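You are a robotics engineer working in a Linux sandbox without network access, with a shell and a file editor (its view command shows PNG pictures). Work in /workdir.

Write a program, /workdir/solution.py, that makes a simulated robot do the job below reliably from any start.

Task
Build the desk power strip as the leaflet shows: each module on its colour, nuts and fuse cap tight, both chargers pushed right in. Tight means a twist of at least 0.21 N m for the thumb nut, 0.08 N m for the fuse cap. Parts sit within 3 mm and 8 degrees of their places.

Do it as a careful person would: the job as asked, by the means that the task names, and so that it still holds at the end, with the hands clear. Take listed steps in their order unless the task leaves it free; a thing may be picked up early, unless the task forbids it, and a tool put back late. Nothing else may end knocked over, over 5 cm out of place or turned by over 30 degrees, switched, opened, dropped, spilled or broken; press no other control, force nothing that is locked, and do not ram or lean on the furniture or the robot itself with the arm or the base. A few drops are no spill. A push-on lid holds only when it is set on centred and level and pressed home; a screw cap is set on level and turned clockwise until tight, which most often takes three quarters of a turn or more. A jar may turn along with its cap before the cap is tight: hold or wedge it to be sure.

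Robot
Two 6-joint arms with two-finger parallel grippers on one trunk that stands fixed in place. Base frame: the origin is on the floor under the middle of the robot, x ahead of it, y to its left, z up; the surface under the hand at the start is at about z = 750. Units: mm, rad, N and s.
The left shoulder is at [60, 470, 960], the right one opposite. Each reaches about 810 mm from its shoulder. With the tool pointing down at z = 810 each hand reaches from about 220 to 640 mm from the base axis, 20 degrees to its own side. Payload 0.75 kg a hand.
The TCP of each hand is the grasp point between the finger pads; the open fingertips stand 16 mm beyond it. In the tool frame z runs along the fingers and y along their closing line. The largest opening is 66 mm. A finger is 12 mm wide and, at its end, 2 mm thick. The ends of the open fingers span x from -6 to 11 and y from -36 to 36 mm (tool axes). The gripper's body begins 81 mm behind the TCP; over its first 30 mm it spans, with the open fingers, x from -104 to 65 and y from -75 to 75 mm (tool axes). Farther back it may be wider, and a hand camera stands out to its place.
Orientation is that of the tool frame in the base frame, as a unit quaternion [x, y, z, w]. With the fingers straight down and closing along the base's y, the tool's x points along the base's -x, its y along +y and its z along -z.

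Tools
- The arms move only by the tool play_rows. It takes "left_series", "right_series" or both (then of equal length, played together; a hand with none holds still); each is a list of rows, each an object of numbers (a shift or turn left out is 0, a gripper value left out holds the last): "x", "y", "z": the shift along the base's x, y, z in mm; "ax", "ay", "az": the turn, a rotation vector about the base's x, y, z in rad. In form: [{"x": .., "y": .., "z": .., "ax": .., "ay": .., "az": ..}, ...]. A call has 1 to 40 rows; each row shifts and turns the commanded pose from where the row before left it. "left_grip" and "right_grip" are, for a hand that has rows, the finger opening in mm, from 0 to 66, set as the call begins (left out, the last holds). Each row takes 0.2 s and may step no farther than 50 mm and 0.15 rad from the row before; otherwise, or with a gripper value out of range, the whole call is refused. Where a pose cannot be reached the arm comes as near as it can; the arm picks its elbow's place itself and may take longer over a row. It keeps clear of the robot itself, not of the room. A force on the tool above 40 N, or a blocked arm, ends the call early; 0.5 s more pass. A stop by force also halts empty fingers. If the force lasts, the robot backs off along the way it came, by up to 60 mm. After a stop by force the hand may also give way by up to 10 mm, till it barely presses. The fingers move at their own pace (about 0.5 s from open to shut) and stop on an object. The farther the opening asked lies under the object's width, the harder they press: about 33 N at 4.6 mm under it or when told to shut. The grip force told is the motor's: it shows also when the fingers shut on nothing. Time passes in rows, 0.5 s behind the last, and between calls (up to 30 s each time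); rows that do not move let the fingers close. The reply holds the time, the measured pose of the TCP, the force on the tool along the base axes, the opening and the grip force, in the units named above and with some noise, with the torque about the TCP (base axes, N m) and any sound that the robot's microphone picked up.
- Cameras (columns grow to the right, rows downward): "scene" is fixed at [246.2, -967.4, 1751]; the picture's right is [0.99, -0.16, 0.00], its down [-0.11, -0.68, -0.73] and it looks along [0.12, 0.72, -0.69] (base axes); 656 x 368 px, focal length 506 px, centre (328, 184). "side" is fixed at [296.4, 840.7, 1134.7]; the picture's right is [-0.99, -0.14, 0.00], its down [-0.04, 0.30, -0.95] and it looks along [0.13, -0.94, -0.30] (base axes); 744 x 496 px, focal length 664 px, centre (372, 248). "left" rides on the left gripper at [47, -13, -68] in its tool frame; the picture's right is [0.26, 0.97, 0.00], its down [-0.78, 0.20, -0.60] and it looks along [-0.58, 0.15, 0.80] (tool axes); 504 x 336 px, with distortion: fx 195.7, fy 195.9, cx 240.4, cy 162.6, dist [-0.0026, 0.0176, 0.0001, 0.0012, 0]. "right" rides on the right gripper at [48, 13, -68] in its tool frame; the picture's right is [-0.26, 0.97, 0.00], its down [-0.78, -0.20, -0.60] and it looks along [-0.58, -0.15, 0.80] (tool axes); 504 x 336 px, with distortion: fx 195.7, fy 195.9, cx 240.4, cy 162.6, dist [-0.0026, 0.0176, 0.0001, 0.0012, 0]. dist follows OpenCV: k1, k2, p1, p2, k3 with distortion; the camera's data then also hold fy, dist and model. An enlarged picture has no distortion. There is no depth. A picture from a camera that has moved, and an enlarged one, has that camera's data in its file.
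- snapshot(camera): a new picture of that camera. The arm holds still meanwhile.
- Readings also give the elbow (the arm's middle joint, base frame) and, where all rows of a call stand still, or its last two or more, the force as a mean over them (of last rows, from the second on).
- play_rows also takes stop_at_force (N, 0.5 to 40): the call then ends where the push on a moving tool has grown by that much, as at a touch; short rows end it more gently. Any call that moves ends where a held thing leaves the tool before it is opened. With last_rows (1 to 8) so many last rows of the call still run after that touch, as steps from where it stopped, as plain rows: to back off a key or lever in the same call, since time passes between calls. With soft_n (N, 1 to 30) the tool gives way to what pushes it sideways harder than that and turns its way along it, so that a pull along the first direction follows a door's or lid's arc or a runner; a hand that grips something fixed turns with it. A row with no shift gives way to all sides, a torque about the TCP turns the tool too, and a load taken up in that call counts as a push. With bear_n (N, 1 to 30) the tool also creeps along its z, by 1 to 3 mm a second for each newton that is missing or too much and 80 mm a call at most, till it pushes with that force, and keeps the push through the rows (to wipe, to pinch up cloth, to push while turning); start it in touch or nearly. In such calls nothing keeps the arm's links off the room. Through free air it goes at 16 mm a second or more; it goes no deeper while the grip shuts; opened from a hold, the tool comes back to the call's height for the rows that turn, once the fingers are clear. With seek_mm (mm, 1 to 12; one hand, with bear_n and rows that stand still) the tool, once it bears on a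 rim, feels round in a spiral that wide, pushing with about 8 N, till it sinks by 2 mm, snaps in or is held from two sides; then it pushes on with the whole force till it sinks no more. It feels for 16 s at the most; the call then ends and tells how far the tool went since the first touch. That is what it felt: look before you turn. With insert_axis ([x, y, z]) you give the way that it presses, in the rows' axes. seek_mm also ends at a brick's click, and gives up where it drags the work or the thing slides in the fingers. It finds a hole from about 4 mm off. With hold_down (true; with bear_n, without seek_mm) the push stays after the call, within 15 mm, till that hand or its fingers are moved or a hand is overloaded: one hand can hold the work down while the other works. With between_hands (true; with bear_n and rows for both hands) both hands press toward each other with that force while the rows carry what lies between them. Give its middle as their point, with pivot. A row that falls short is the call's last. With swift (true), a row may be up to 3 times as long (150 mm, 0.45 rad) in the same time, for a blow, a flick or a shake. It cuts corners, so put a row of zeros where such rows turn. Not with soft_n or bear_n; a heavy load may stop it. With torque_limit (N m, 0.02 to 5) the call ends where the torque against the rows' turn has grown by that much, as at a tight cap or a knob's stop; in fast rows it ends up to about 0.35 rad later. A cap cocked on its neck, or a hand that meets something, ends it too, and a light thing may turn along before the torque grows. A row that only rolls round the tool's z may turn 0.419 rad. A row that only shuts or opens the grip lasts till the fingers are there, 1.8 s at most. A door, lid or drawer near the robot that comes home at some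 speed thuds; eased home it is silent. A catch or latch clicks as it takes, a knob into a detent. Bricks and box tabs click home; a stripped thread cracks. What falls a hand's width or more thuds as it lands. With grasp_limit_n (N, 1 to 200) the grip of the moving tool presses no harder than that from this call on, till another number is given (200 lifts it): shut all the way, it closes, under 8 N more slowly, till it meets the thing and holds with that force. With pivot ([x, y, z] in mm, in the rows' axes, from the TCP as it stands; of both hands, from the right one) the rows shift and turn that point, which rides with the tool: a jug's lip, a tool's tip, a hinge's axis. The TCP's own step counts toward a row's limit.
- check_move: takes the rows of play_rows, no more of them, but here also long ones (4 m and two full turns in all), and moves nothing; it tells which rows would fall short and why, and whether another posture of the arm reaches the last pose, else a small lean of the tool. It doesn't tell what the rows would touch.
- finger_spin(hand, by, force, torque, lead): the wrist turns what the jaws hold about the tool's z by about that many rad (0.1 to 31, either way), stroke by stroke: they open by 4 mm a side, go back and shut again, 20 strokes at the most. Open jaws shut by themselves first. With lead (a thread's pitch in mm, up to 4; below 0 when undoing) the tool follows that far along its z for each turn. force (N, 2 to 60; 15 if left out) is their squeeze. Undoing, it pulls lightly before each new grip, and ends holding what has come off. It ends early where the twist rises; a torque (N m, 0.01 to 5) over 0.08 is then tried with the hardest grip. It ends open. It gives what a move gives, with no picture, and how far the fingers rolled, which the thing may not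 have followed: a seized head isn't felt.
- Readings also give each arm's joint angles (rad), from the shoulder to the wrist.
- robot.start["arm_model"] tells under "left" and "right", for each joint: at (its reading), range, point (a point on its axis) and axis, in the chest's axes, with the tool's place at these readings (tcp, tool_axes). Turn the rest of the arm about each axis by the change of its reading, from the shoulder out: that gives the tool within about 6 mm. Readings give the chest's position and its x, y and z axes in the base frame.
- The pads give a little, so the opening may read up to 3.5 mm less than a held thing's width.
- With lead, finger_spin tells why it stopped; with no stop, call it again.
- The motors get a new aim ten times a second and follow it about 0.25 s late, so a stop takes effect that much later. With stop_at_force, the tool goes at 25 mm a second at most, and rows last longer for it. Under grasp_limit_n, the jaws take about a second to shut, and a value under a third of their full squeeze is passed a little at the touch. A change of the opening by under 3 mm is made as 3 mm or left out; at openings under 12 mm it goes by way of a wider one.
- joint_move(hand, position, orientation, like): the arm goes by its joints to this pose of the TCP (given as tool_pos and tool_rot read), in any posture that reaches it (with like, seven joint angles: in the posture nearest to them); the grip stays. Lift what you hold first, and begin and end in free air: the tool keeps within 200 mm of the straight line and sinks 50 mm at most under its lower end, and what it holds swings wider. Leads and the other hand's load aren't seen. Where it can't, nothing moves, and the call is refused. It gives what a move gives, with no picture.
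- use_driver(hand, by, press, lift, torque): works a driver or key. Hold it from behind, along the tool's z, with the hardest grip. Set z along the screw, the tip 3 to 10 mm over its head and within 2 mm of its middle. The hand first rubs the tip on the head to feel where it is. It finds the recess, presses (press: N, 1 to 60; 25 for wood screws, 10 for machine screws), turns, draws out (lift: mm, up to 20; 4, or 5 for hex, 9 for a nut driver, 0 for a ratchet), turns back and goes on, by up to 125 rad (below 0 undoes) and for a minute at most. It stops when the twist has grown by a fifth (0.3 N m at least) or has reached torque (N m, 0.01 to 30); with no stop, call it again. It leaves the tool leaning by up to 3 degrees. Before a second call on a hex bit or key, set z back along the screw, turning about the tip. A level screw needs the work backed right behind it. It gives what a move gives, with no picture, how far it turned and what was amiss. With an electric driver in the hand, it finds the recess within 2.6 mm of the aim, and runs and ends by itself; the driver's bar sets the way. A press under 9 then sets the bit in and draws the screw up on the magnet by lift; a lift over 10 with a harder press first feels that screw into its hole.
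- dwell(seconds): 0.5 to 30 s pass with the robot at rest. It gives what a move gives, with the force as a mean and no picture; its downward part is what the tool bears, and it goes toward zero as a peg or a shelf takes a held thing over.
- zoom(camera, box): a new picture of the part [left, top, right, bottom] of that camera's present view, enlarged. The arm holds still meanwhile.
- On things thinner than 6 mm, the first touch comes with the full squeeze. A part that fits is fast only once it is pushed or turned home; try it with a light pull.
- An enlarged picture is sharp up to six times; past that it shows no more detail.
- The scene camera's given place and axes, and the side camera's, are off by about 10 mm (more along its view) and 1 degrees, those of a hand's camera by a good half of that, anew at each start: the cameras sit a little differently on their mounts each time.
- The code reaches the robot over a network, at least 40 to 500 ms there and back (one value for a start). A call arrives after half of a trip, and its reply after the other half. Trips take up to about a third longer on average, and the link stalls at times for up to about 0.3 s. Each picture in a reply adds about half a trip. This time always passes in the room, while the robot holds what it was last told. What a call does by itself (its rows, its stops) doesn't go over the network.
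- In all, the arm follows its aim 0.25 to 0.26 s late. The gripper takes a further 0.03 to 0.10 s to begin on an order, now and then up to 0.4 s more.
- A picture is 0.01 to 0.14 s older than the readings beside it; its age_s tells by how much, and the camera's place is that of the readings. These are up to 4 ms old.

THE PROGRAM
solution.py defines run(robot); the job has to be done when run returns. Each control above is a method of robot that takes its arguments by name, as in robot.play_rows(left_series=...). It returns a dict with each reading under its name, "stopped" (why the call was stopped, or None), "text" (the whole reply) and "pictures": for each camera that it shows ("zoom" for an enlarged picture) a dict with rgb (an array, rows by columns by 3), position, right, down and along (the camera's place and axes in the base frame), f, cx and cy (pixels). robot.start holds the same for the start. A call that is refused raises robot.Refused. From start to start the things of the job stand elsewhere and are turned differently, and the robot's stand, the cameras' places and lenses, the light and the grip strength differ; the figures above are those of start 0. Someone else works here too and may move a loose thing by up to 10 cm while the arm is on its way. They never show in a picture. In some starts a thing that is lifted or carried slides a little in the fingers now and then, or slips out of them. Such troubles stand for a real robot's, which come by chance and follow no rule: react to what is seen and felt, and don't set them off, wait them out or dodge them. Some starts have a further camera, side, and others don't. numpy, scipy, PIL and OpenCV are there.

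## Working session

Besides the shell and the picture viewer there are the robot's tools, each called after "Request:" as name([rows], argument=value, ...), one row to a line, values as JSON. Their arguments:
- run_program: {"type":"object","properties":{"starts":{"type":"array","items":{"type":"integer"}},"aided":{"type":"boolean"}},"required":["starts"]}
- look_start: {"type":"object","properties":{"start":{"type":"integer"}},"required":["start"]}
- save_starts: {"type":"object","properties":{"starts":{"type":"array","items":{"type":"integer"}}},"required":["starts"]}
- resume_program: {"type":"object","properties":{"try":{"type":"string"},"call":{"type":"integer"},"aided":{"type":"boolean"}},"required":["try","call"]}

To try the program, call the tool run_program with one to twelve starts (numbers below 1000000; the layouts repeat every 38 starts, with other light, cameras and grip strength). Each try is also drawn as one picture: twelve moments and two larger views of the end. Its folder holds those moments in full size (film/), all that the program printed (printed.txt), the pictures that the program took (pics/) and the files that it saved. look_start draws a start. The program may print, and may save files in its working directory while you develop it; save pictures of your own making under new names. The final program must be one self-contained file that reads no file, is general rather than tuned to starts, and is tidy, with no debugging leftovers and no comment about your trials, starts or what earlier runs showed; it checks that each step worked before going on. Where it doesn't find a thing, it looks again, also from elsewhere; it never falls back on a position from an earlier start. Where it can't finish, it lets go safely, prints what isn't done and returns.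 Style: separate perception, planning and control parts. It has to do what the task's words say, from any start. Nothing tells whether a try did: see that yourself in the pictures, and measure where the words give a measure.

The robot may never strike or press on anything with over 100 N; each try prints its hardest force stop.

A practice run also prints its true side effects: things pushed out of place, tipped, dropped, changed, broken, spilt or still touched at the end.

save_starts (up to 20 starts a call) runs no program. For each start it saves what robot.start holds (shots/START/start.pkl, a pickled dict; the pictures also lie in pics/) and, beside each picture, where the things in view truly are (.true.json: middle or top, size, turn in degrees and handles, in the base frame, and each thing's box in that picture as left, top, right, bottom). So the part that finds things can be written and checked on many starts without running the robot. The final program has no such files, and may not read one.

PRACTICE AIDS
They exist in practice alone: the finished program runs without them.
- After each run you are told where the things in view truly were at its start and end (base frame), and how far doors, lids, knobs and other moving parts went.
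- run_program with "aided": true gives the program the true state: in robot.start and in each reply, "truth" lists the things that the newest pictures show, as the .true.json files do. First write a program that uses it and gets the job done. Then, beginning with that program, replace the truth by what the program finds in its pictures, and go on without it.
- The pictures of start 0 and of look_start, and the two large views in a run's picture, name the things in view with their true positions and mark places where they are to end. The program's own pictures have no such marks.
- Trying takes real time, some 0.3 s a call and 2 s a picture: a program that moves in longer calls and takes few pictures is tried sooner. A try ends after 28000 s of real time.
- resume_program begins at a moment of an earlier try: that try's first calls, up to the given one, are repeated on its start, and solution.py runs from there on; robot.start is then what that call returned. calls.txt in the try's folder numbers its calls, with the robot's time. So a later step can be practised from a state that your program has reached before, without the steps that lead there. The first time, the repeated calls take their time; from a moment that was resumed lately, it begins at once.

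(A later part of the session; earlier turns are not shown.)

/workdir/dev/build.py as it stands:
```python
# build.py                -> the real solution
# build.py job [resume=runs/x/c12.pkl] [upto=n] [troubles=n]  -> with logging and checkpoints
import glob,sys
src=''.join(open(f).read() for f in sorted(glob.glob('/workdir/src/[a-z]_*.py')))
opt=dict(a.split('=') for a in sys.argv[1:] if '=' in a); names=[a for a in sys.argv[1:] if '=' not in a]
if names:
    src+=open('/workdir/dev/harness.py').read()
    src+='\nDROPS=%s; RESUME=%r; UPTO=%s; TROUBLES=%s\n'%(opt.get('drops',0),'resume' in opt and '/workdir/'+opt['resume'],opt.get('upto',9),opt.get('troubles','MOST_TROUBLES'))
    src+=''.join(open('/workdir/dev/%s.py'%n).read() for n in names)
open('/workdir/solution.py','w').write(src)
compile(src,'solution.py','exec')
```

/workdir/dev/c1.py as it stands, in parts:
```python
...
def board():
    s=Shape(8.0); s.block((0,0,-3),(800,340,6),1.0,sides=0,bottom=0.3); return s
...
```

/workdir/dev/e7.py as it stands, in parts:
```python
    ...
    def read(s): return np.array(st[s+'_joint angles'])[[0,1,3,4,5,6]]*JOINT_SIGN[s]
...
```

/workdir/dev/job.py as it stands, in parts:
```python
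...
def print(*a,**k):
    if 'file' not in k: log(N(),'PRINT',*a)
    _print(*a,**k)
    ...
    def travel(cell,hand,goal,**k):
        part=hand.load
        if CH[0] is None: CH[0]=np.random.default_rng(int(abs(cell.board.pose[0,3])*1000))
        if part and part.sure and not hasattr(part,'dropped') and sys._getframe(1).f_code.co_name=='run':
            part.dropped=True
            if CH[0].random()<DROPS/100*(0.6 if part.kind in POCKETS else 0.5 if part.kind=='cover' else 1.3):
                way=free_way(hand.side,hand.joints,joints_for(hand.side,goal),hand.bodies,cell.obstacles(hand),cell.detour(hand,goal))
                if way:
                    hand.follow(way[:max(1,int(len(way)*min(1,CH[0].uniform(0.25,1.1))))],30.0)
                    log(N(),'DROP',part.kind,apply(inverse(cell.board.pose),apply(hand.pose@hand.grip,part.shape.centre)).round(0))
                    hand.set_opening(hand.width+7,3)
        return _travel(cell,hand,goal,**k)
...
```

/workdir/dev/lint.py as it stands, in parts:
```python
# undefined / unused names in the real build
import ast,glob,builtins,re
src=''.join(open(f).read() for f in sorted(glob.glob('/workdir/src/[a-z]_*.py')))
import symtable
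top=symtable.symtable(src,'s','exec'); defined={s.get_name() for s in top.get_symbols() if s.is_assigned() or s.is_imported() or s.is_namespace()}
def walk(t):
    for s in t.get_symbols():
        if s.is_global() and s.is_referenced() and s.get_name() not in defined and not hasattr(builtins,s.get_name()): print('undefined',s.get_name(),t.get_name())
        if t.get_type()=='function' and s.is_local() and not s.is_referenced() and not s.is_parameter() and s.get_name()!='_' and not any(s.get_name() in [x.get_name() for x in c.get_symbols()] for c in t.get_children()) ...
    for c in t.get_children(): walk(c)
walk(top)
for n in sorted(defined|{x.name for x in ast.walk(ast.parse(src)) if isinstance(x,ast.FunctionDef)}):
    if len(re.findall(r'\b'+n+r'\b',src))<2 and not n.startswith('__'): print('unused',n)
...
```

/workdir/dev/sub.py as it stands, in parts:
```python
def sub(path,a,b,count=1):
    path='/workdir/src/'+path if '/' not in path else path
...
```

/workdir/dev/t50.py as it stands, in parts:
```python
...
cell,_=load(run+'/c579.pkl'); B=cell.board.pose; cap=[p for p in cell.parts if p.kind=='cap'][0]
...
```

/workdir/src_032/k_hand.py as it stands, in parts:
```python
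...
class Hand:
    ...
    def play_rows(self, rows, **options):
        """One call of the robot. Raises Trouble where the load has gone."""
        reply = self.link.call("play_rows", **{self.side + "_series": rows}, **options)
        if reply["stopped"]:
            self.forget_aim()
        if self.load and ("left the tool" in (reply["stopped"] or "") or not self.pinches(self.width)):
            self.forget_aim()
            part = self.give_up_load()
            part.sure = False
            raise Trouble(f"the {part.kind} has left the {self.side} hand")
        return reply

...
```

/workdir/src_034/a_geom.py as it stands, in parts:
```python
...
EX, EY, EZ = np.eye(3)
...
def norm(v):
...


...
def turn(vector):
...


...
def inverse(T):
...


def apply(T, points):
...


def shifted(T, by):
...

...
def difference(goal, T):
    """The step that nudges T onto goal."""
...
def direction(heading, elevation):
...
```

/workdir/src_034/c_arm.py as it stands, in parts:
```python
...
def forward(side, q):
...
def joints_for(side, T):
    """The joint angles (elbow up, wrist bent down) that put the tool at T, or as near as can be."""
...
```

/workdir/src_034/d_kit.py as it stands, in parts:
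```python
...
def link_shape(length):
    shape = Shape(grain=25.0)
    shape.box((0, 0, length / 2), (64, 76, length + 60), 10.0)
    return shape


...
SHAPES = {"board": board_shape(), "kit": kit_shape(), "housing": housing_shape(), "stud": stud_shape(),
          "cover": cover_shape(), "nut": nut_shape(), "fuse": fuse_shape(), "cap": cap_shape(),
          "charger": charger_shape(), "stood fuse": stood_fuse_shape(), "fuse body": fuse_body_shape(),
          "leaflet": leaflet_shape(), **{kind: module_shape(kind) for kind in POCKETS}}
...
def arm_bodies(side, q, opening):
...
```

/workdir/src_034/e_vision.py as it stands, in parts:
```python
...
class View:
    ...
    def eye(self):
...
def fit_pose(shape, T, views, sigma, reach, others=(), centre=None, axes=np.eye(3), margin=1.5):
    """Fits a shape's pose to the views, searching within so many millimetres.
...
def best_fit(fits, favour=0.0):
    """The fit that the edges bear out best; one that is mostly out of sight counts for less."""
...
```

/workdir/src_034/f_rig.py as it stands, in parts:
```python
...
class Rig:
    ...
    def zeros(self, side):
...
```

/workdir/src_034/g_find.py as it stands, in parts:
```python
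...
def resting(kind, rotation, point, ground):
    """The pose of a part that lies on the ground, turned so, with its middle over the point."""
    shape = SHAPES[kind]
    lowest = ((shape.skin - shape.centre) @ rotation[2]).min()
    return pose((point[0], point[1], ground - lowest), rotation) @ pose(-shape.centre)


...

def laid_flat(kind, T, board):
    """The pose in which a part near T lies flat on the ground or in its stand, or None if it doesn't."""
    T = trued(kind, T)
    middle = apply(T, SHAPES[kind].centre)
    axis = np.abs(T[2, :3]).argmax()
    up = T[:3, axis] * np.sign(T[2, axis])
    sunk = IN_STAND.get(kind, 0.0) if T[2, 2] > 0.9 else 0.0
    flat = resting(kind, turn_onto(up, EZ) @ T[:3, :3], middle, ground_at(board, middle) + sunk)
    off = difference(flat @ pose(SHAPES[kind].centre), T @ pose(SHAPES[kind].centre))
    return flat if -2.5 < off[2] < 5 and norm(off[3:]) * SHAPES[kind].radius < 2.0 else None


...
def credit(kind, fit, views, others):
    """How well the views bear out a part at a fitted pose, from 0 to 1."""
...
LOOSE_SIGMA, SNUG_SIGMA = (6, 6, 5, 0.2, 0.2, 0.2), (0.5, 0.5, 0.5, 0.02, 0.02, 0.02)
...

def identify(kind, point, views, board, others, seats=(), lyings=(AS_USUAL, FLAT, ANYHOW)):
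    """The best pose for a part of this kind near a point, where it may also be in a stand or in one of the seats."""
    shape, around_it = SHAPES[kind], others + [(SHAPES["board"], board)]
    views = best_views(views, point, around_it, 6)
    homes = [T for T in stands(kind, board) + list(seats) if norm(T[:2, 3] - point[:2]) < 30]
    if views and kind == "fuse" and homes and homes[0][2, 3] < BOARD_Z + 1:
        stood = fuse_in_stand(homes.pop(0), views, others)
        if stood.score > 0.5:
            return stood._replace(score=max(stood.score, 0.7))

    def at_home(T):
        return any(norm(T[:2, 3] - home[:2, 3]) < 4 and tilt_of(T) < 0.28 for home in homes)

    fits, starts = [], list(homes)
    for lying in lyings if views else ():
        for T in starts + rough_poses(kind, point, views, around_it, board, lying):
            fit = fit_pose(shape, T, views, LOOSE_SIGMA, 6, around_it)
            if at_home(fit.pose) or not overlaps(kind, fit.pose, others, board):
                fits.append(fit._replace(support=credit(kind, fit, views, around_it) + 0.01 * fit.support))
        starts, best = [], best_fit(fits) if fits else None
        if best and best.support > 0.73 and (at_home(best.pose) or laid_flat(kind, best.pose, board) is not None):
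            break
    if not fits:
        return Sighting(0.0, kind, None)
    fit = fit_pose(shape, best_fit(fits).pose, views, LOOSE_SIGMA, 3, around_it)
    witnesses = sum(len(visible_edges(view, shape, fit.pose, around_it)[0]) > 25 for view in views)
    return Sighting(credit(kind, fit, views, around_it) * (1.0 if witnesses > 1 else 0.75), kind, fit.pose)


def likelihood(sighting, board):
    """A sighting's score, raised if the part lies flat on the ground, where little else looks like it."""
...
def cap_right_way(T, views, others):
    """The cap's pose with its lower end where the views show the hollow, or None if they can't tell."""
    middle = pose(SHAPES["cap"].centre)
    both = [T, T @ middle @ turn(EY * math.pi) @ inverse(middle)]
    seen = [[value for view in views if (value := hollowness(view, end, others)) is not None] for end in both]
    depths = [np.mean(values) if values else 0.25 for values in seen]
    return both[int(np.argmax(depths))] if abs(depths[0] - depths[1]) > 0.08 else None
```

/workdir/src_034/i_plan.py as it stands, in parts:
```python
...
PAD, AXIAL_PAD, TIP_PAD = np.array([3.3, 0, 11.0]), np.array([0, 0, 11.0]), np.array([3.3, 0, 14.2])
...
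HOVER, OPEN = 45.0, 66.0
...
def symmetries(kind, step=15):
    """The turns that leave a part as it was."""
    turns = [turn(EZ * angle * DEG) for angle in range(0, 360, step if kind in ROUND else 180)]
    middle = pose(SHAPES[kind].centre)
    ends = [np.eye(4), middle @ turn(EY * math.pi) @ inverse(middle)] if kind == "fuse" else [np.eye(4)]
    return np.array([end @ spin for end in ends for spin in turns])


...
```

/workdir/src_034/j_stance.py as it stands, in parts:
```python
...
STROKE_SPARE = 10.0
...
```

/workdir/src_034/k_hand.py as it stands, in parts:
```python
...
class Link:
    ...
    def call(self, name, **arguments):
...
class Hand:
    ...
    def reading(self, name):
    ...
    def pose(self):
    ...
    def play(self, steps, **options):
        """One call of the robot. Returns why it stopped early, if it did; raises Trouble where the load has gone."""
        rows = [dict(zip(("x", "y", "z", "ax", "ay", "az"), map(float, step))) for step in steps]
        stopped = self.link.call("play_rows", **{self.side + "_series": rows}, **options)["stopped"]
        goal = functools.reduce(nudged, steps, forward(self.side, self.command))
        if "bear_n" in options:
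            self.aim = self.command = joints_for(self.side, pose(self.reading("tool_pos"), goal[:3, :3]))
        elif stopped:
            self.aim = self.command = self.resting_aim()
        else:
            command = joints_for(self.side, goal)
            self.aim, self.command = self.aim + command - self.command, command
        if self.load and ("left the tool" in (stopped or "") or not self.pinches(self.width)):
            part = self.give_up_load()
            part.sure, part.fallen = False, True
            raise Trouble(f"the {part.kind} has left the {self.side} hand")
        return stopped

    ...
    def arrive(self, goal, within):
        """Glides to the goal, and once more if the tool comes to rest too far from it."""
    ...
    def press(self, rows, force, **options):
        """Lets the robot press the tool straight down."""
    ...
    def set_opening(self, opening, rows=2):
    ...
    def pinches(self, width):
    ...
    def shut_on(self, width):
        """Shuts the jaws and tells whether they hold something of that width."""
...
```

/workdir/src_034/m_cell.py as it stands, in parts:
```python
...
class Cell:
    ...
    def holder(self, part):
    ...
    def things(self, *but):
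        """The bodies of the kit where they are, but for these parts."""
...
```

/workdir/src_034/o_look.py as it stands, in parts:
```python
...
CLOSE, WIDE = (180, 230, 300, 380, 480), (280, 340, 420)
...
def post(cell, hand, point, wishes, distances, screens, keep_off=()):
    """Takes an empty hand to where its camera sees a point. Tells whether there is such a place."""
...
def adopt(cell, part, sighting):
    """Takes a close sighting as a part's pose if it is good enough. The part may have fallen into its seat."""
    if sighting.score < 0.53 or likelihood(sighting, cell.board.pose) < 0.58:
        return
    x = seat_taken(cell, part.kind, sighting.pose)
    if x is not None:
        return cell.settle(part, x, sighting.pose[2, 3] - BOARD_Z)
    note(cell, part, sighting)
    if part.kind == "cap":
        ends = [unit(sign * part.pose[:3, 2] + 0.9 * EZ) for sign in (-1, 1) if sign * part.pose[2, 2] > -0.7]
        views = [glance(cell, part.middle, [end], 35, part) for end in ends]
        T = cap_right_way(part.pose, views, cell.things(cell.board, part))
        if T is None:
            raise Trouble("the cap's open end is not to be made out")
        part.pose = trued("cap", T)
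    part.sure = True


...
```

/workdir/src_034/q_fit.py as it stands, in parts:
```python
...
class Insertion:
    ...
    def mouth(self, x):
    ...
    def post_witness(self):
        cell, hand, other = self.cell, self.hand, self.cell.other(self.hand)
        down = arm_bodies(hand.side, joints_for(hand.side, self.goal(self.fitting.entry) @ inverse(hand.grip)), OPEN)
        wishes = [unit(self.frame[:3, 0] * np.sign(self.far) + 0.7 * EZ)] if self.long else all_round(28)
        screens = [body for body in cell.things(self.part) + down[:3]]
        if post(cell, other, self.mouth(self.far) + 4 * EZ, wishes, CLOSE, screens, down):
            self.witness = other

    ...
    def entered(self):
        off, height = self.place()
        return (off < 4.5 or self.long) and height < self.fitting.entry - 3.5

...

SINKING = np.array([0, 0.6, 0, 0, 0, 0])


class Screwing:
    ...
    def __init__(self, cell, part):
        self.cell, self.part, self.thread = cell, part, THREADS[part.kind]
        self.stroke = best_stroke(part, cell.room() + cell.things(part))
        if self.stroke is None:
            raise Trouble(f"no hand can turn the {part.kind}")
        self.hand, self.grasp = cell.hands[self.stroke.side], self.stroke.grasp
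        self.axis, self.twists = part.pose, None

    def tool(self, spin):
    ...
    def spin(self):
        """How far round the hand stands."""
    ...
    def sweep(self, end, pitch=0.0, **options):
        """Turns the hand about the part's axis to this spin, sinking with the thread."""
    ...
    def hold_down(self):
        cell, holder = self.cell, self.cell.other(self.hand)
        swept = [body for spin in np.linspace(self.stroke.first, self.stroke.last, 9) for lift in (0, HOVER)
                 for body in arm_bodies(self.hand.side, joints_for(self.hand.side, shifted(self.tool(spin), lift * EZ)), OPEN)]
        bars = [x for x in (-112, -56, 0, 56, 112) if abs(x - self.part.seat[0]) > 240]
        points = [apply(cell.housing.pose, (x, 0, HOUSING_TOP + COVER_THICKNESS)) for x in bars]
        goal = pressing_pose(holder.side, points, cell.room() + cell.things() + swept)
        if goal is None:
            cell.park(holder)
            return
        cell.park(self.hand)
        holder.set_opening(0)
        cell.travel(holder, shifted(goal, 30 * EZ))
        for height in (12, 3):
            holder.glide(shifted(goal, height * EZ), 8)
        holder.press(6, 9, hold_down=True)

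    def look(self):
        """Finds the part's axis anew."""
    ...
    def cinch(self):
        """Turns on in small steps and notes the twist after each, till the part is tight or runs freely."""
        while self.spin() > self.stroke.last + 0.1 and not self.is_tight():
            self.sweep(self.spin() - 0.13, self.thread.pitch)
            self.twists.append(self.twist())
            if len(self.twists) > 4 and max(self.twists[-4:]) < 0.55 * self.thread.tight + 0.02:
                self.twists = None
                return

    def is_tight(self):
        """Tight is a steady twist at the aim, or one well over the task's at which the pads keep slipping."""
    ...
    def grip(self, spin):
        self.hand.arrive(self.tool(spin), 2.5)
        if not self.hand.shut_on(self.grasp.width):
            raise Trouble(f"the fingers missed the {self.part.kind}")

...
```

```bash
cd /workdir; export OMP_NUM_THREADS=1; cat dev/sub.py; cat > /tmp/e.py <<'E'
exec(open('/workdir/dev/sub.py').read())
sub('d_kit.py',"(64, 76, length + 60), 10.0)","(82, 94, length + 70), 14.0)")
sub('k_hand.py','''        stopped = self.link.call("play_rows", **{self.side + "_series": rows}, **options)["stopped"]
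        goal = functools.reduce(nudged, steps, forward(self.side, self.command))
''','''        reply = self.link.call("play_rows", **{self.side + "_series": rows}, **options)
        stopped, goal = reply["stopped"], functools.reduce(nudged, steps, forward(self.side, self.command))
''')
sub('k_hand.py',"        elif stopped:\n","        elif stopped or \"out of reach\" in reply[\"text\"]:\n")
sub('q_fit.py','''        down = arm_bodies(hand.side, joints_for(hand.side, self.goal(self.fitting.entry) @ inverse(hand.grip)), OPEN)
''','''        tools = [self.goal(height) @ inverse(hand.grip) for height in (self.fitting.entry, self.fitting.left + HOVER)]
        down, up = (arm_bodies(hand.side, joints_for(hand.side, tool), OPEN) for tool in tools)
''')
sub('q_fit.py','''        screens = [body for body in cell.things(self.part) + down[:3]]
        if post(cell, other, self.mouth(self.far) + 4 * EZ, wishes, CLOSE, screens, down):
''','''        if post(cell, other, self.mouth(self.far) + 4 * EZ, wishes, CLOSE, cell.things(self.part) + down[:3], down + up):
''')
sub('q_fit.py',"return (off < 4.5 or self.long)","return (off < 7 or self.long)")
sub('q_fit.py','''SINKING = np.array([0, 0.6, 0, 0, 0, 0])
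''','''# Where in their slack the joints are to stand while a part is screwed down: the shoulder bears on it a little.
SINKING = np.array([0, 0.6, 0, 0, 0, 0])
''')
sub('q_fit.py',"        self.axis, self.twists = part.pose, None\n","        self.axis, self.twists, self.holder = part.pose, None, None\n")
sub('q_fit.py','''        holder.press(6, 9, hold_down=True)

''','''        self.holder = holder
        holder.press(6, 9, hold_down=True)

''')
sub('q_fit.py','''        """Turns on in small steps and notes the twist after each, till the part is tight or runs freely."""
        while self.spin() > self.stroke.last + 0.1 and not self.is_tight():
            self.sweep(self.spin() - 0.13, self.thread.pitch)
''','''        """Turns on in small steps and notes the twist after each, till the part is tight or runs freely,
        or the pads begin to roll off it."""
        gripped = apply(self.hand.pose, AXIAL_PAD)
        while self.spin() > self.stroke.last + 0.1 and not self.is_tight():
            self.sweep(self.spin() - 0.13, self.thread.pitch)
            if norm(apply(self.hand.pose, AXIAL_PAD) - gripped) > 4.5 or not self.hand.pinches(self.grasp.width):
                return
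''')
sub('q_fit.py','''        self.hand.arrive(self.tool(spin), 2.5)
        if not self.hand.shut_on(self.grasp.width):
''','''        """Takes hold of the part, first opening wider if a finger has caught on it. Renews a hold that has lapsed."""
        if self.holder and self.holder.reading("ft_force")[2] < 4:
            self.holder.press(4, 9, hold_down=True)
        self.hand.arrive(self.tool(spin), 2.5)
        if norm(difference(self.hand.pose, self.tool(spin))[:3]) > 5:
            self.hand.set_opening(self.grasp.width + 2.2 * STROKE_SPARE)
            self.hand.arrive(self.tool(spin), 2.5)
        if not self.hand.shut_on(self.grasp.width):
''')
sub('g_find.py','''def identify(kind, point''','''def end_for_end(kind, T):
    middle = pose(SHAPES[kind].centre)
    return T @ middle @ turn(EY * math.pi) @ inverse(middle)


def polished(kind, T, views, others, board):
    """The best of the fine fits that begin at T and, unless that is a good one, on the ground round about it."""
    shape, middle = SHAPES[kind], apply(T, SHAPES[kind].centre)
    fits = [fit_pose(shape, T, views, LOOSE_SIGMA, 3, others)]
    flat = laid_flat(kind, T, board, 2.5)
    if flat is not None and 0.35 < credit(kind, fits[0], views, others) < 0.66:
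        ends = [flat, end_for_end(kind, flat)] if kind == "cap" else [flat]
        shifts = [np.zeros(3)] + [2.5 * direction(k * math.tau / 5, 0) for k in range(5)]
        fits += [fit_pose(shape, shifted(end, by), views, (3, 3, 1.5, 0.05, 0.05, 0.1), 2.5, others)
                 for end in ends for by in shifts]
    return best_fit(fits)


def identify(kind, point''')
sub('g_find.py',"    shape, middle = SHAPES[kind], apply(T, SHAPES[kind].centre)\n    fits = [","    shape = SHAPES[kind]\n    fits = [")
sub('g_find.py',"    fit = fit_pose(shape, best_fit(fits).pose, views, LOOSE_SIGMA, 3, around_it)\n","    fit = polished(kind, best_fit(fits).pose, views, around_it, board)\n")
sub('g_find.py','''def laid_flat(kind, T, board):''','''def laid_flat(kind, T, board, leeway=1.0):''')
sub('g_find.py',"    return flat if -2.5 < off[2] < 5 and norm(off[3:]) * SHAPES[kind].radius < 2.0 else None","    return flat if -2.5 < off[2] / leeway < 5 and norm(off[3:]) * SHAPES[kind].radius < 2.0 * leeway else None")
sub('g_find.py','''    middle = pose(SHAPES["cap"].centre)
    both = [T, T @ middle @ turn(EY * math.pi) @ inverse(middle)]
''','''    both = [T, end_for_end("cap", T)]
''')
sub('i_plan.py','''    middle = pose(SHAPES[kind].centre)
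    ends = [np.eye(4), middle @ turn(EY * math.pi) @ inverse(middle)] if kind == "fuse" else [np.eye(4)]
''','''    ends = [np.eye(4), end_for_end(kind, np.eye(4))] if kind == "fuse" else [np.eye(4)]
''')
sub('o_look.py',"    if sighting.score < 0.53 or likelihood(sighting, cell.board.pose) < 0.58:","    if sighting.score < 0.48 or likelihood(sighting, cell.board.pose) < 0.58:")
E
python3 /tmp/e.py; python3 dev/t50.py | grep -v "^   "; cat dev/bench.py | head -60; cat runs/034_start*/dev.txt | grep -A1 "^[0-9]*   arrive" | grep -B1 "shut .* 28\|shut .* 26" | grep arrive | python3 -c "
import sys,re,numpy as np
v=[np.linalg.norm([float(x) for x in re.findall(r'-?\d+\.\d*',l.split('[')[1])][:3]) for l in sys.stdin]; print(len(v),np.percentile(v,[50,90,97,99,100]))"
```

```text
def sub(path,a,b,count=1):
    path='/workdir/src/'+path if '/' not in path else path
    s=open(path).read(); assert a in s,(path,a); assert count!=1 or s.count(a)==1,('ambiguous',path,a); open(path,'w').write(s.replace(a,b))
def subdef(path,start,end,new):
    """replaces from the text start up to (not including) the text end"""
    path='/workdir/src/'+path if '/' not in path else path
    s=open(path).read(); i=s.index(start); j=s.index(end,i+1) if end else len(s); open(path,'w').write(s[:i]+new+s[j:])
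before [378.62 -20.18  13.2 ] [0.02 1.   0.  ]
(582, 584) 0.62 [377.73 -13.15  13.38] [-0.02 -1.    0.04] colour 0.8910164998873169
(609, 611) 0.60 [377.81 -13.11  13.33] [-0.02 -1.    0.04] colour 0.9220571399462567
(747, 749) 0.62 [377.7  -12.88  12.97] [-0.02 -1.    0.03] colour 0.9146663077547528
exec(open('/workdir/dev/lib.py').read())
mode=sys.argv[1]; pats=sys.argv[2:] or ['']
def cases():
    last=None
    for f in sorted(glob.glob('/workdir/dev/bench/*.pkl')):
        if any(p in f for p in pats):
            cell,V,kind,vis,point=load(f)
            lost=[p for p in cell.parts if p.kind==kind and not p.sure]
            yield os.path.basename(f)[4:-4],cell,V,kind,vis,cell.things(cell.board,*lost),cell.board.pose
def judge(s,kind,vis,B):
    if s is None or s.pose is None: return False,'none'
    at=apply(inverse(B),apply(s.pose,SHAPES[kind].centre)); tilt=tilt_of(s.pose)/DEG
    p,t=min(vis,key=lambda v:norm(v[0]-at)); dt=abs(tilt-t) if kind not in('cap','fuse') else min(abs(tilt-t),abs(180-tilt-t))
    if kind=='fuse' : dt=0
    return norm((at-p)*(1,.6,1.3))<9 and dt<14,'%.2f %s %d'%(s.score,(at-p).round().astype(int).tolist(),tilt)
good=n=0; T0=time.time()
for name,cell,V,kind,vis,others,B in cases():
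    t=time.time(); p=vis[0][0]
    if mode=='spots':
        rows=[likely_spots([COLOURS[kind]],V,B,others,a)[COLOURS[kind]][:5] for a in (False,True)]
        d=[[int(min(norm((apply(inverse(B),s)-v[0])[:2]) for v in vis)) for s in r] for r in rows]
        ok=min(d[0]+d[1]+[99])<18; txt=d
    elif mode=='ident':
        ok,txt=judge(identify(kind,apply(B,p+(7,-9,0)),V,B,others,cell.seat_poses(kind)),kind,vis,B)
    else:
        r=find_lost(kind,V,B,others,cell.seat_poses(kind)); ok,txt=judge(r[0] if r else None,kind,vis,B)
        if not ok: txt+=' later %s'%[judge(s,kind,vis,B)[0] for s in r[1:]]
    n+=1; good+=ok
    if not ok or os.environ.get('ALL'): print(name,kind,p.astype(int).tolist(),vis[0][1],'sc %.1f'%V[0].scale(apply(B,p)),'OK' if ok else 'BAD',txt,'%.0fs'%(time.time()-t),flush=True)
print(mode,good,'of',n,'%.0f s'%(time.time()-T0))
353 [1.2328828  2.12978789 2.45066717 3.15096906 7.4303432 ]
```

```bash
cd /workdir; export OMP_NUM_THREADS=1; for f in runs/03[0124]_start*/dev.txt; do grep -H -B3 -A12 "has left the\|not in the fingers" $f | grep -E "PLAN|PRINT|ADOPT|STOP|shut| go " | cut -c6-175 ; done | head -50; cat > dev/t56.py <<'E'
import glob,re
for f in sorted(glob.glob('/workdir/runs/03[24]_start*/dev.txt')):
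    out=[]
    for l in open(f):
        m=re.match(r'(\d+)\s+sight_load (.*?) ([lr+]+) d \[(.*?)\] sup ([\d.]+)',l)
        if m:
            d=[float(x) for x in m.group(4).split()]
            if sum(x*x for x in d[:3])**.5>3.5: out.append('%s %s %.0fmm'%(m.group(1),m.group(2)[:7],sum(x*x for x in d[:3])**.5))
    print(f.split('/')[3],out)
E
python3 dev/t56.py
```

```text
031_start1/dev.txt-760   shut right 26 25.0 27.6
031_start1/dev.txt:763 PRINT Trying again: the cap is not in the fingers as it was.
031_start1/dev.txt-781 PLAN cap 13.0 [-22 -99  13] pick:r30/w26 pass:l83/w26 seat:l0/w26
031_start1/dev.txt-790   shut right 26 25.0 27.9
031_start12/dev.txt-127   shut left 38 37.2 33.1
031_start12/dev.txt:129 PRINT Trying again: the socket module has left the left hand.
031_start12/dev.txt-132 PLAN charging module 13.0 [-265  110   17] pick:l30/w38 seat:l30/w38
031_start12/dev.txt-140   shut left 38 36.9 33.0
031_start12/dev.txt-143 PLAN charging module 13.0 [-266  111   57] seat:l31/w38
031_start12/dev.txt-145   go 0.0 at [ 0.9 -4.4 59.7] [-0.3 -1.  -0.1] off 4.5 Fz 4.5
031_start12/dev.txt-146   go 50.0 at [-0.  -3.  45.8] [-0.5 -0.1 -0.2] off 3.0 Fz 1.1
032_start50/dev.txt-263   shut right 28 25.5 28.2
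032_start50/dev.txt-266 PLAN nut 13.0 [ 68 -22  45] seat:r10/w28
032_start50/dev.txt:267 PRINT Trying again: the nut has left the right hand.
032_start50/dev.txt-269 PLAN nut 13.0 [-156 -148    8] pick:l0/w28 seat:l0/w28
032_start50/dev.txt-279   shut left 28 26.0 28.2
032_start50/dev.txt-282 PLAN nut 13.0 [-156 -149   51] seat:l0/w28
032_start51/dev.txt-293   shut left 28 26.6 31.3
032_start51/dev.txt-296 PLAN nut 13.0 [-237 -102   50] seat:l0/w28
032_start51/dev.txt:297 PRINT Trying again: the nut has left the left hand.
032_start51/dev.txt-299 PLAN nut 13.0 [ 152 -113    8] pick:r10/w28 seat:r10/w28
032_start51/dev.txt-308   shut right 28 25.2 30.8
032_start51/dev.txt-311 PLAN nut 13.0 [ 154 -115   44] seat:r10/w28
032_start73/dev.txt-268   shut left 19 18.4 29.3
032_start73/dev.txt-271 PLAN cover 13.0 [  1 118  44] seat:l33/w19
032_start73/dev.txt:272 PRINT Trying again: the cover has left the left hand.
032_start73/dev.txt-283 PLAN cover 13.0 [ -1 127   6] None
032_start73/dev.txt-283 PLAN cover 6.0 [ -1 127   6] pick:l30/w19 seat:l30/w19
032_start73/dev.txt-292   shut left 19 18.4 29.0
032_start73/dev.txt-295 PLAN cover 13.0 [ -3 125  41] seat:l30/w19
034_start142/dev.txt-320   shut left 28 25.2 21.5
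034_start142/dev.txt-322   STOP stopped in row 3 (left hand): the held thing left the tool; the commanded pose is now the measured one []
034_start142/dev.txt:322 PRINT Trying again: the nut has left the left hand.
034_start142/dev.txt-330 ADOPT 0.86 (array([-167.,  -57.,    8.]), 0)
034_start142/dev.txt-330 PLAN nut 0 [ 134 -143    8] pick:r0/w28 seat:r0/w28
034_start142/dev.txt-339   shut right 28 25.5 21.9
034_start142/dev.txt-342 PLAN nut 0 [ 136 -144   51] seat:r1/w28
032_start39 []
032_start40 []
032_start43 ['137 socket  6mm', '573 fuse 7mm']
032_start49 []
032_start50 []
032_start51 ['696 fuse 5mm', '717 fuse 5mm']
032_start52 []
032_start54 ['176 chargin 4mm', '745 fuse 6mm', '748 fuse 4mm']
032_start61 ['122 socket  5mm', '610 fuse 5mm', '649 cap 4mm']
032_start65 ['67 fuse mo 6mm', '71 fuse mo 8mm']
032_start73 ['54 fuse mo 5mm', '271 cover 13mm', '634 fuse 4mm', '652 fuse 4mm']
032_start74 ['551 fuse 4mm', '584 fuse 9mm']
034_start118 ['535 fuse 4mm', '553 fuse 7mm']
034_start120 []
034_start123 ['668 fuse 4mm']
034_start124 ['493 fuse 5mm', '509 fuse 4mm', '514 fuse 4mm']
034_start129 ['414 nut 4mm', '537 fuse 4mm']
034_start135 ['551 fuse 5mm', '567 fuse 5mm', '572 fuse 5mm']
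034_start136 []
034_start138 ['137 socket  5mm', '140 socket  4mm', '293 nut 4mm']
034_start139 ['80 switch  4mm', '608 fuse 5mm', '629 fuse 5mm']
034_start140 ['561 fuse 5mm', '582 fuse 9mm']
034_start142 ['153 socket  4mm']
034_start144 ['566 fuse 4mm']
```

```bash
cd /workdir; export OMP_NUM_THREADS=1; sed -i "s/(0.6 if part.kind in POCKETS else 0.5 if part.kind=='cover' else 1.3)/(0.6 if part.kind in POCKETS else 2.0 if part.kind=='cover' else 1.3)/; s/CH\[0\].uniform(0.25,1.1)/CH[0].uniform(0.15,1.0)/" dev/job.py; python3 dev/build.py job drops=22 troubles=3; python3 dev/lint.py | grep -v "unused local"; grep -n "^DROPS\|^RESUME\|DROPS=" solution.py
```

```text
long lines 7 of 3018
3058:DROPS=22; RESUME=False; UPTO=9; TROUBLES=3
```

Request:
run_program(starts=[146,147,148,125,128,141,114,121], aided=true)

```text
start 146: the program ran to its end; ended at 1635 s after 848 calls; force stops 0; side effects: none; picture: runs/035_start146/film.png
truly, at the start (base frame, mm): strip housing middle [527.0, -61.0, 788.0], turned -90.0 degrees; fuse module middle [504.0, 205.0, 780.0], turned -94.0 degrees; switch module middle [395.0, -137.0, 774.0], turned 174.0 degrees; socket module middle [531.0, 302.0, 773.0], turned 90.0 degrees; socket module middle [367.0, 21.0, 773.0], turned -35.0 degrees; charging module middle [624.0, 201.0, 773.0], turned 80.0 degrees; network module middle [441.0, 234.0, 773.0], turned 179.0 degrees; cover frame middle [622.0, -66.0, 762.0], turned -90.0 degrees; fuse middle [500.0, -335.0, 772.0], turned -90.0 degrees; thumb nut middle [404.0, 148.0, 764.0], turned 43.0 degrees; phone charger middle [622.0, -382.0, 769.0], turned -20.0 degrees; thumb nut middle [413.0, -215.0, 764.0], turned -17.0 degrees; phone charger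 middle [580.0, -464.0, 769.0], turned -93.0 degrees; fuse cap middle [486.0, -431.0, 769.0], turned -108.0 degrees; green parts board middle [492.0, -65.0, 761.0], turned -90.0 degrees
truly, at the end (base frame, mm): strip housing middle [531.0, -61.0, 788.0], turned -91.0 degrees; fuse module middle [533.0, 76.0, 794.0], turned -91.0 degrees; switch module middle [532.0, 20.0, 788.0], turned -91.0 degrees; socket module middle [531.0, -36.0, 787.0], turned -91.0 degrees; socket module middle [531.0, -92.0, 787.0], turned -91.0 degrees; charging module middle [530.0, -148.0, 787.0], turned -91.0 degrees; network module middle [529.0, -204.0, 787.0], turned 89.0 degrees; cover frame middle [532.0, -63.0, 796.0], turned -91.0 degrees; fuse middle [533.0, 76.0, 820.0], turned -116.0 degrees; thumb nut middle [534.0, 131.0, 810.0], turned -4.0 degrees; phone charger middle [532.0, -36.0, 817.0], turned -91.0 degrees; thumb nut middle [528.0, -259.0, 810.0], turned -75.0 degrees; phone charger middle [531.0, -92.0, 817.0], turned -91.0 degrees; fuse cap middle [533.0, 76.0, 823.0], turned 62.0 degrees
truly, parts that move: spray trigger turns from 0 (shut) to 19 (open) degrees: -0 at the start, -0 to -0 on the way, -0 at the end
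The power strip is built.
calls 848 cpu 90

start 147: the program ran to its end; ended at 1767 s after 786 calls; force stops 0; side effects: none; picture: runs/035_start147/film.png
truly, at the start (base frame, mm): strip housing middle [486.0, -8.0, 788.0], turned -90.0 degrees; fuse module middle [439.0, 265.0, 780.0], turned 110.0 degrees; switch module middle [292.0, -67.0, 774.0], turned 97.0 degrees; socket module middle [529.0, 380.0, 773.0], turned -178.0 degrees; socket module middle [300.0, 79.0, 773.0], turned 7.0 degrees; charging module middle [548.0, 258.0, 773.0], turned -90.0 degrees; network module middle [448.0, 336.0, 773.0], turned -146.0 degrees; cover frame middle [581.0, -12.0, 762.0], turned -90.0 degrees; fuse middle [458.0, -281.0, 772.0], turned -90.0 degrees; thumb nut middle [423.0, 183.0, 764.0], turned -28.0 degrees; phone charger middle [543.0, -282.0, 785.0], turned -90.0 degrees; thumb nut middle [308.0, -172.0, 764.0], turned -120.0 degrees; phone charger middle [550.0, -430.0, 767.0], turned 111.0 degrees; fuse cap middle [486.0, -394.0, 769.0], turned 59.0 degrees; green parts board middle [451.0, -11.0, 761.0], turned -90.0 degrees
truly, at the end (base frame, mm): strip housing middle [489.0, -5.0, 788.0], turned -90.0 degrees; fuse module middle [489.0, 131.0, 794.0], turned 89.0 degrees; switch module middle [489.0, 75.0, 788.0], turned 90.0 degrees; socket module middle [489.0, 19.0, 787.0], turned -90.0 degrees; socket module middle [489.0, -37.0, 787.0], turned -90.0 degrees; charging module middle [488.0, -93.0, 787.0], turned -90.0 degrees; network module middle [488.0, -149.0, 787.0], turned -90.0 degrees; cover frame middle [489.0, -10.0, 796.0], turned -90.0 degrees; fuse middle [489.0, 130.0, 820.0], turned 92.0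 degrees; thumb nut middle [489.0, 186.0, 810.0], turned -77.0 degrees; phone charger middle [489.0, -37.0, 817.0], turned -90.0 degrees; thumb nut middle [488.0, -204.0, 810.0], turned 177.0 degrees; phone charger middle [489.0, 19.0, 817.0], turned 90.0 degrees; fuse cap middle [489.0, 131.0, 823.0], turned 28.0 degrees; cloth middle [571.0, -736.0, 752.0], its own corners [[440.0, -540.0, 751.0], [490.0, -554.0, 751.0], [794.0, -761.0, 751.0], [781.0, -678.0, 751.0]], 54% lying open
truly, parts that move: spray trigger turns from 0 (shut) to 19 (open) degrees: -0 at the start, -0 to -0 on the way, -0 at the end
Trying again: the socket module has left the right hand.
Trying again: the fuse has left the left hand.
The power strip is built.
calls 786 cpu 90

start 148: the program ran to its end; ended at 1879 s after 883 calls; force stops 0; side effects: none; picture: runs/035_start148/film.png
truly, at the start (base frame, mm): strip housing middle [489.0, -102.0, 788.0], turned -88.0 degrees; fuse module middle [471.0, 165.0, 780.0], turned 24.0 degrees; switch module middle [294.0, -156.0, 774.0], turned -60.0 degrees; socket module middle [557.0, 293.0, 773.0], turned -178.0 degrees; socket module middle [301.0, -23.0, 773.0], turned -80.0 degrees; charging module middle [560.0, 155.0, 773.0], turned -168.0 degrees; network module middle [393.0, 204.0, 773.0], turned 98.0 degrees; cover frame middle [584.0, -102.0, 762.0], turned -88.0 degrees; fuse middle [474.0, -376.0, 772.0], turned -88.0 degrees; thumb nut middle [358.0, 58.0, 764.0], turned -3.0 degrees; phone charger middle [558.0, -373.0, 785.0], turned -88.0 degrees; thumb nut middle [330.0, -251.0, 764.0], turned -109.0 degrees; phone charger middle [517.0, -508.0, 768.0], turned -88.0 degrees; fuse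 cap middle [434.0, -464.0, 769.0], turned -76.0 degrees; green parts board middle [454.0, -106.0, 761.0], turned -88.0 degrees
truly, at the end (base frame, mm): strip housing middle [490.0, -102.0, 788.0], turned -87.0 degrees; fuse module middle [484.0, 35.0, 794.0], turned 92.0 degrees; switch module middle [486.0, -21.0, 788.0], turned 93.0 degrees; socket module middle [489.0, -77.0, 787.0], turned 93.0 degrees; socket module middle [491.0, -133.0, 787.0], turned -87.0 degrees; charging module middle [494.0, -189.0, 787.0], turned 93.0 degrees; network module middle [497.0, -245.0, 787.0], turned 93.0 degrees; cover frame middle [491.0, -105.0, 796.0], turned -87.0 degrees; fuse middle [484.0, 34.0, 820.0], turned 131.0 degrees; thumb nut middle [481.0, 90.0, 810.0], turned 20.0 degrees; phone charger middle [492.0, -133.0, 817.0], turned -87.0 degrees; thumb nut middle [499.0, -300.0, 810.0], turned 168.0 degrees; phone charger middle [489.0, -77.0, 817.0], turned -87.0 degrees; fuse cap middle [484.0, 35.0, 823.0], turned -118.0 degrees; paper ball middle [580.0, 711.0, 766.0], turned -90.0 degrees
truly, parts that move: spray trigger turns from 0 (shut) to 19 (open) degrees: -0 at the start, -0 to -0 on the way, -0 at the end
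Trying again: the nut has left the right hand.
Trying again: the cap has left the left hand.
The power strip is built.
calls 883 cpu 150

start 125: the program ran to its end; ended at 2509 s after 1073 calls; force stops 1, the hardest at 40 N; side effects: none; picture: runs/035_start125/film.png
truly, at the start (base frame, mm): strip housing middle [540.0, 27.0, 788.0], turned -91.0 degrees; fuse module middle [522.0, 294.0, 780.0], turned -95.0 degrees; switch module middle [337.0, -70.0, 774.0], turned -26.0 degrees; socket module middle [595.0, 435.0, 771.0], turned 25.0 degrees; socket module middle [458.0, 89.0, 773.0], turned -113.0 degrees; charging module middle [648.0, 282.0, 773.0], turned -24.0 degrees; network module middle [517.0, 415.0, 773.0], turned -139.0 degrees; cover frame middle [635.0, 21.0, 762.0], turned -91.0 degrees; thumb nut middle [409.0, 215.0, 764.0], turned -25.0 degrees; phone charger middle [593.0, -248.0, 785.0], turned -91.0 degrees; thumb nut middle [440.0, -89.0, 764.0], turned -3.0 degrees; phone charger middle [591.0, -323.0, 785.0], turned -91.0 degrees; fuse cap middle [472.0, -313.0, 769.0], turned 36.0 degrees; cloth middle [621.0, -686.0, 752.0], its own corners [[490.0, -490.0, 751.0], [540.0, -504.0, 751.0], [844.0, -711.0, 751.0], [831.0, -628.0, 751.0]], 54% lying open; green parts board middle [505.0, 24.0, 761.0], turned -91.0 degrees
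truly, at the end (base frame, mm): strip housing middle [544.0, 25.0, 788.0], turned -92.0 degrees; fuse module middle [549.0, 161.0, 794.0], turned -92.0 degrees; switch module middle [547.0, 105.0, 788.0], turned -92.0 degrees; socket module middle [544.0, -6.0, 787.0], turned -92.0 degrees; socket module middle [545.0, 49.0, 787.0], turned -92.0 degrees; charging module middle [542.0, -63.0, 787.0], turned -92.0 degrees; network module middle [540.0, -118.0, 787.0], turned 88.0 degrees; cover frame middle [545.0, 21.0, 796.0], turned -92.0 degrees; fuse middle [549.0, 161.0, 820.0], turned 85.0 degrees; thumb nut middle [550.0, 217.0, 810.0], turned -54.0 degrees; phone charger middle [546.0, 49.0, 817.0], turned 88.0 degrees; thumb nut middle [538.0, -173.0, 810.0], turned -40.0 degrees; phone charger middle [544.0, -6.0, 818.0], turned 88.0 degrees; fuse cap middle [549.0, 161.0, 823.0], turned 4.0 degrees; cloth middle [621.0, -686.0, 752.0], its own corners [[490.0, -490.0, 751.0], [540.0, -504.0, 751.0], [844.0, -711.0, 751.0], [831.0, -628.0, 751.0]], 54% lying open
truly, parts that move: spray trigger turns from 0 (shut) to 19 (open) degrees: -0 at the start, -0 to -0 on the way, -0 at the end
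Trying again: the cover has left the right hand.
Trying again: the fingers missed the nut.
Trying again: the nut is not to be seen on its thread.
Trying again: the nut does not sit right.
Trying again: the cap has left the left hand.
Trying again: the charger has left the right hand.
Trying again: the charger has left the right hand.
The power strip is built.
calls 1073 cpu 138

start 128: the program ran to its end; ended at 1940 s after 990 calls; force stops 0; side effects: none; picture: runs/035_start128/film.png
truly, at the start (base frame, mm): strip housing middle [544.0, 51.0, 788.0], turned -89.0 degrees; fuse module middle [473.0, 328.0, 780.0], turned -142.0 degrees; switch module middle [360.0, -70.0, 774.0], turned 26.0 degrees; socket module middle [672.0, 352.0, 773.0], turned 95.0 degrees; socket module middle [379.0, 146.0, 773.0], turned -91.0 degrees; charging module middle [548.0, 327.0, 773.0], turned 63.0 degrees; network module middle [517.0, 416.0, 773.0], turned -98.0 degrees; cover frame middle [639.0, 48.0, 762.0], turned -89.0 degrees; fuse middle [523.0, -223.0, 772.0], turned -89.0 degrees; thumb nut middle [443.0, 266.0, 764.0], turned -69.0 degrees; phone charger middle [608.0, -222.0, 785.0], turned -89.0 degrees; thumb nut middle [428.0, -101.0, 764.0], turned -141.0 degrees; phone charger middle [617.0, -341.0, 769.0], turned -66.0 degrees; fuse cap middle [542.0, -303.0, 769.0], turned -61.0 degrees; green parts board middle [509.0, 47.0, 761.0], turned -89.0 degrees
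truly, at the end (base frame, mm): strip housing middle [549.0, 51.0, 788.0], turned -89.0 degrees; fuse module middle [546.0, 187.0, 794.0], turned -89.0 degrees; switch module middle [547.0, 131.0, 788.0], turned 91.0 degrees; socket module middle [550.0, 19.0, 787.0], turned -89.0 degrees; socket module middle [548.0, 75.0, 787.0], turned 92.0 degrees; charging module middle [551.0, -36.0, 787.0], turned -89.0 degrees; network module middle [553.0, -92.0, 787.0], turned 91.0 degrees; cover frame middle [550.0, 47.0, 796.0], turned -89.0 degrees; fuse middle [545.0, 187.0, 820.0], turned 22.0 degrees; thumb nut middle [544.0, 242.0, 810.0], turned -114.0 degrees; phone charger middle [550.0, 19.0, 817.0], turned -89.0 degrees; thumb nut middle [554.0, -148.0, 810.0], turned 148.0 degrees; phone charger middle [549.0, 75.0, 817.0], turned 92.0 degrees; fuse cap middle [546.0, 187.0, 823.0], turned 72.0 degrees; cloth middle [621.0, -685.0, 752.0], its own corners [[491.0, -490.0, 751.0], [540.0, -504.0, 751.0], [845.0, -710.0, 751.0], [831.0, -628.0, 751.0]], 54% lying open
truly, parts that move: spray trigger turns from 0 (shut) to 19 (open) degrees: -0 at the start, -0 to -0 on the way, -0 at the end
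Trying again: the fuse module has left the left hand.
Trying again: the socket module has left the left hand.
Trying again: the cap has left the left hand.
Trying again: the charger does not go into its seat.
Trying again: the charger has left the right hand.
The power strip is built.
calls 990 cpu 146

start 141: the program ran to its end; ended at 8002 s after 2134 calls; force stops 0; side effects: none; picture: runs/035_start141/film.png
truly, at the start (base frame, mm): strip housing middle [533.0, -104.0, 788.0], turned -91.0 degrees; fuse module middle [458.0, 172.0, 780.0], turned 163.0 degrees; switch module middle [365.0, -169.0, 774.0], turned 5.0 degrees; socket module middle [663.0, 228.0, 773.0], turned -76.0 degrees; socket module middle [402.0, -65.0, 773.0], turned -123.0 degrees; charging module middle [598.0, 161.0, 773.0], turned -91.0 degrees; network module middle [514.0, 243.0, 773.0], turned -87.0 degrees; cover frame middle [628.0, -110.0, 762.0], turned -91.0 degrees; fuse middle [503.0, -377.0, 772.0], turned -91.0 degrees; thumb nut middle [362.0, 47.0, 764.0], turned -31.0 degrees; phone charger middle [588.0, -379.0, 785.0], turned -91.0 degrees; thumb nut middle [357.0, -253.0, 764.0], turned -180.0 degrees; phone charger middle [544.0, -512.0, 768.0], turned -91.0 degrees; fuse cap middle [458.0, -483.0, 769.0], turned 54.0 degrees; green parts board middle [498.0, -107.0, 761.0], turned -91.0 degrees
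truly, at the end (base frame, mm): strip housing middle [539.0, -104.0, 788.0], turned -91.0 degrees; fuse module middle [541.0, 32.0, 794.0], turned 89.0 degrees; switch module middle [540.0, -24.0, 788.0], turned 89.0 degrees; socket module middle [538.0, -136.0, 787.0], turned 89.0 degrees; socket module middle [539.0, -80.0, 787.0], turned -91.0 degrees; charging module middle [537.0, -192.0, 787.0], turned -91.0 degrees; network module middle [536.0, -248.0, 787.0], turned -91.0 degrees; cover frame middle [540.0, -109.0, 796.0], turned -91.0 degrees; fuse middle [542.0, 33.0, 820.0], turned 169.0 degrees; thumb nut middle [535.0, -303.0, 810.0], turned -121.0 degrees; phone charger middle [540.0, -80.0, 817.0], turned -91.0 degrees; thumb nut middle [542.0, 87.0, 810.0], turned 154.0 degrees; phone charger middle [539.0, -136.0, 817.0], turned 89.0 degrees; fuse cap middle [544.0, 39.0, 830.0], turned -120.0 degrees; paper ball middle [630.0, 711.0, 766.0], turned -90.0 degrees
truly, parts that move: spray trigger turns from 0 (shut) to 19 (open) degrees: -0 at the start, -0 to -0 on the way, -0 at the end
Trying again: the socket module has left the right hand.
Trying again: the network module has left the right hand.
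Trying again: the nut has left the left hand.
Trying again: the cap has left the left hand.
Trying again: the cap is not to be found.
Trying again: the fuse does not sit right.
Trying again: the fuse is not to be found.
Trying again: the fuse is not to be found.
SKIP the fuse could not be fitted
Trying again: the cap is not to be found.
Trying again: the cap is not to be found.
Trying again: the cap is not to be found.
Trying again: the cap is not to be found.
SKIP the cap could not be fitted
The power strip is built.
calls 2134 cpu 3812

start 114: the program ran to its end; ended at 1936 s after 932 calls; force stops 0; side effects: none; picture: runs/035_start114/film.png
truly, at the start (base frame, mm): strip housing middle [494.0, -28.0, 788.0], turned -91.0 degrees; fuse module middle [417.0, 320.0, 780.0], turned -107.0 degrees; switch module middle [331.0, -112.0, 774.0], turned 119.0 degrees; socket module middle [604.0, 346.0, 773.0], turned -97.0 degrees; socket module middle [321.0, 108.0, 773.0], turned 169.0 degrees; charging module middle [539.0, 236.0, 773.0], turned -177.0 degrees; network module middle [526.0, 338.0, 773.0], turned -114.0 degrees; cover frame middle [589.0, -33.0, 762.0], turned -91.0 degrees; fuse middle [465.0, -301.0, 772.0], turned -91.0 degrees; thumb nut middle [366.0, 208.0, 764.0], turned 77.0 degrees; phone charger middle [550.0, -302.0, 785.0], turned -91.0 degrees; thumb nut middle [394.0, -150.0, 764.0], turned 79.0 degrees; phone charger middle [549.0, -377.0, 785.0], turned -91.0 degrees; fuse cap middle [440.0, -409.0, 769.0], turned -70.0 degrees; green parts board middle [459.0, -31.0, 761.0], turned -91.0 degrees
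truly, at the end (base frame, mm): strip housing middle [492.0, -26.0, 788.0], turned -90.0 degrees; fuse module middle [493.0, 110.0, 794.0], turned -91.0 degrees; switch module middle [492.0, 54.0, 788.0], turned 90.0 degrees; socket module middle [492.0, -2.0, 787.0], turned -90.0 degrees; socket module middle [492.0, -58.0, 787.0], turned 90.0 degrees; charging module middle [491.0, -114.0, 787.0], turned 90.0 degrees; network module middle [491.0, -170.0, 787.0], turned -90.0 degrees; cover frame middle [493.0, -31.0, 796.0], turned -90.0 degrees; fuse middle [492.0, 110.0, 820.0], turned -136.0 degrees; thumb nut middle [493.0, 165.0, 810.0], turned 15.0 degrees; phone charger middle [492.0, -58.0, 817.0], turned -90.0 degrees; thumb nut middle [490.0, -225.0, 810.0], turned 12.0 degrees; phone charger middle [493.0, -2.0, 818.0], turned 90.0 degrees; fuse cap middle [493.0, 110.0, 823.0], turned 64.0 degrees; cloth middle [571.0, -736.0, 752.0], its own corners [[440.0, -540.0, 751.0], [490.0, -554.0, 751.0], [794.0, -761.0, 751.0], [781.0, -678.0, 751.0]], 54% lying open
truly, parts that move: spray trigger turns from 0 (shut) to 19 (open) degrees: -0 at the start, -0 to -0 on the way, -0 at the end
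Trying again: the fuse module has left the left hand.
Trying again: the socket module is not where it was.
Trying again: the network module has left the right hand.
Trying again: the cap has left the left hand.
The power strip is built.
calls 932 cpu 126

start 121: the program ran to its end; ended at 2129 s after 978 calls; force stops 0; side effects: none; picture: runs/035_start121/film.png
truly, at the start (base frame, mm): strip housing middle [491.0, 31.0, 788.0], turned -91.0 degrees; fuse module middle [443.0, 324.0, 780.0], turned -169.0 degrees; switch module middle [328.0, 3.0, 774.0], turned 147.0 degrees; socket module middle [648.0, 363.0, 771.0], turned -12.0 degrees; socket module middle [394.0, 91.0, 773.0], turned 177.0 degrees; charging module middle [561.0, 314.0, 773.0], turned 34.0 degrees; network module middle [537.0, 422.0, 773.0], turned 77.0 degrees; cover frame middle [586.0, 25.0, 762.0], turned -91.0 degrees; fuse middle [460.0, -242.0, 772.0], turned -91.0 degrees; thumb nut middle [343.0, 214.0, 764.0], turned -97.0 degrees; phone charger middle [545.0, -244.0, 785.0], turned -91.0 degrees; thumb nut middle [384.0, -122.0, 764.0], turned 179.0 degrees; phone charger middle [543.0, -319.0, 785.0], turned -91.0 degrees; fuse cap middle [466.0, -299.0, 769.0], turned 69.0 degrees; green parts board middle [456.0, 28.0, 761.0], turned -91.0 degrees
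truly, at the end (base frame, mm): strip housing middle [496.0, 32.0, 788.0], turned -90.0 degrees; fuse module middle [497.0, 169.0, 794.0], turned 90.0 degrees; switch module middle [496.0, 113.0, 788.0], turned 90.0 degrees; socket module middle [496.0, 1.0, 787.0], turned -90.0 degrees; socket module middle [496.0, 57.0, 787.0], turned 90.0 degrees; charging module middle [496.0, -55.0, 787.0], turned 90.0 degrees; network module middle [496.0, -111.0, 787.0], turned 90.0 degrees; cover frame middle [497.0, 29.0, 796.0], turned -90.0 degrees; fuse middle [496.0, 168.0, 820.0], turned 180.0 degrees; thumb nut middle [497.0, 223.0, 810.0], turned -152.0 degrees; phone charger middle [496.0, 1.0, 818.0], turned -90.0 degrees; thumb nut middle [495.0, -167.0, 810.0], turned -116.0 degrees; phone charger middle [497.0, 56.0, 817.0], turned 90.0 degrees; fuse cap middle [497.0, 169.0, 823.0], turned -33.0 degrees; cloth middle [571.0, -686.0, 752.0], its own corners [[440.0, -490.0, 751.0], [490.0, -504.0, 751.0], [794.0, -711.0, 751.0], [781.0, -628.0, 751.0]], 54% lying open
truly, parts that move: spray trigger turns from 0 (shut) to 19 (open) degrees: -0 at the start, -0 to -0 on the way, -0 at the end
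Trying again: the fuse module is not where it was.
Trying again: the fuse module has left the left hand.
Trying again: the nut has left the right hand.
Trying again: the cap has left the left hand.
Trying again: the charger has left the right hand.
The power strip is built.
calls 978 cpu 150
```

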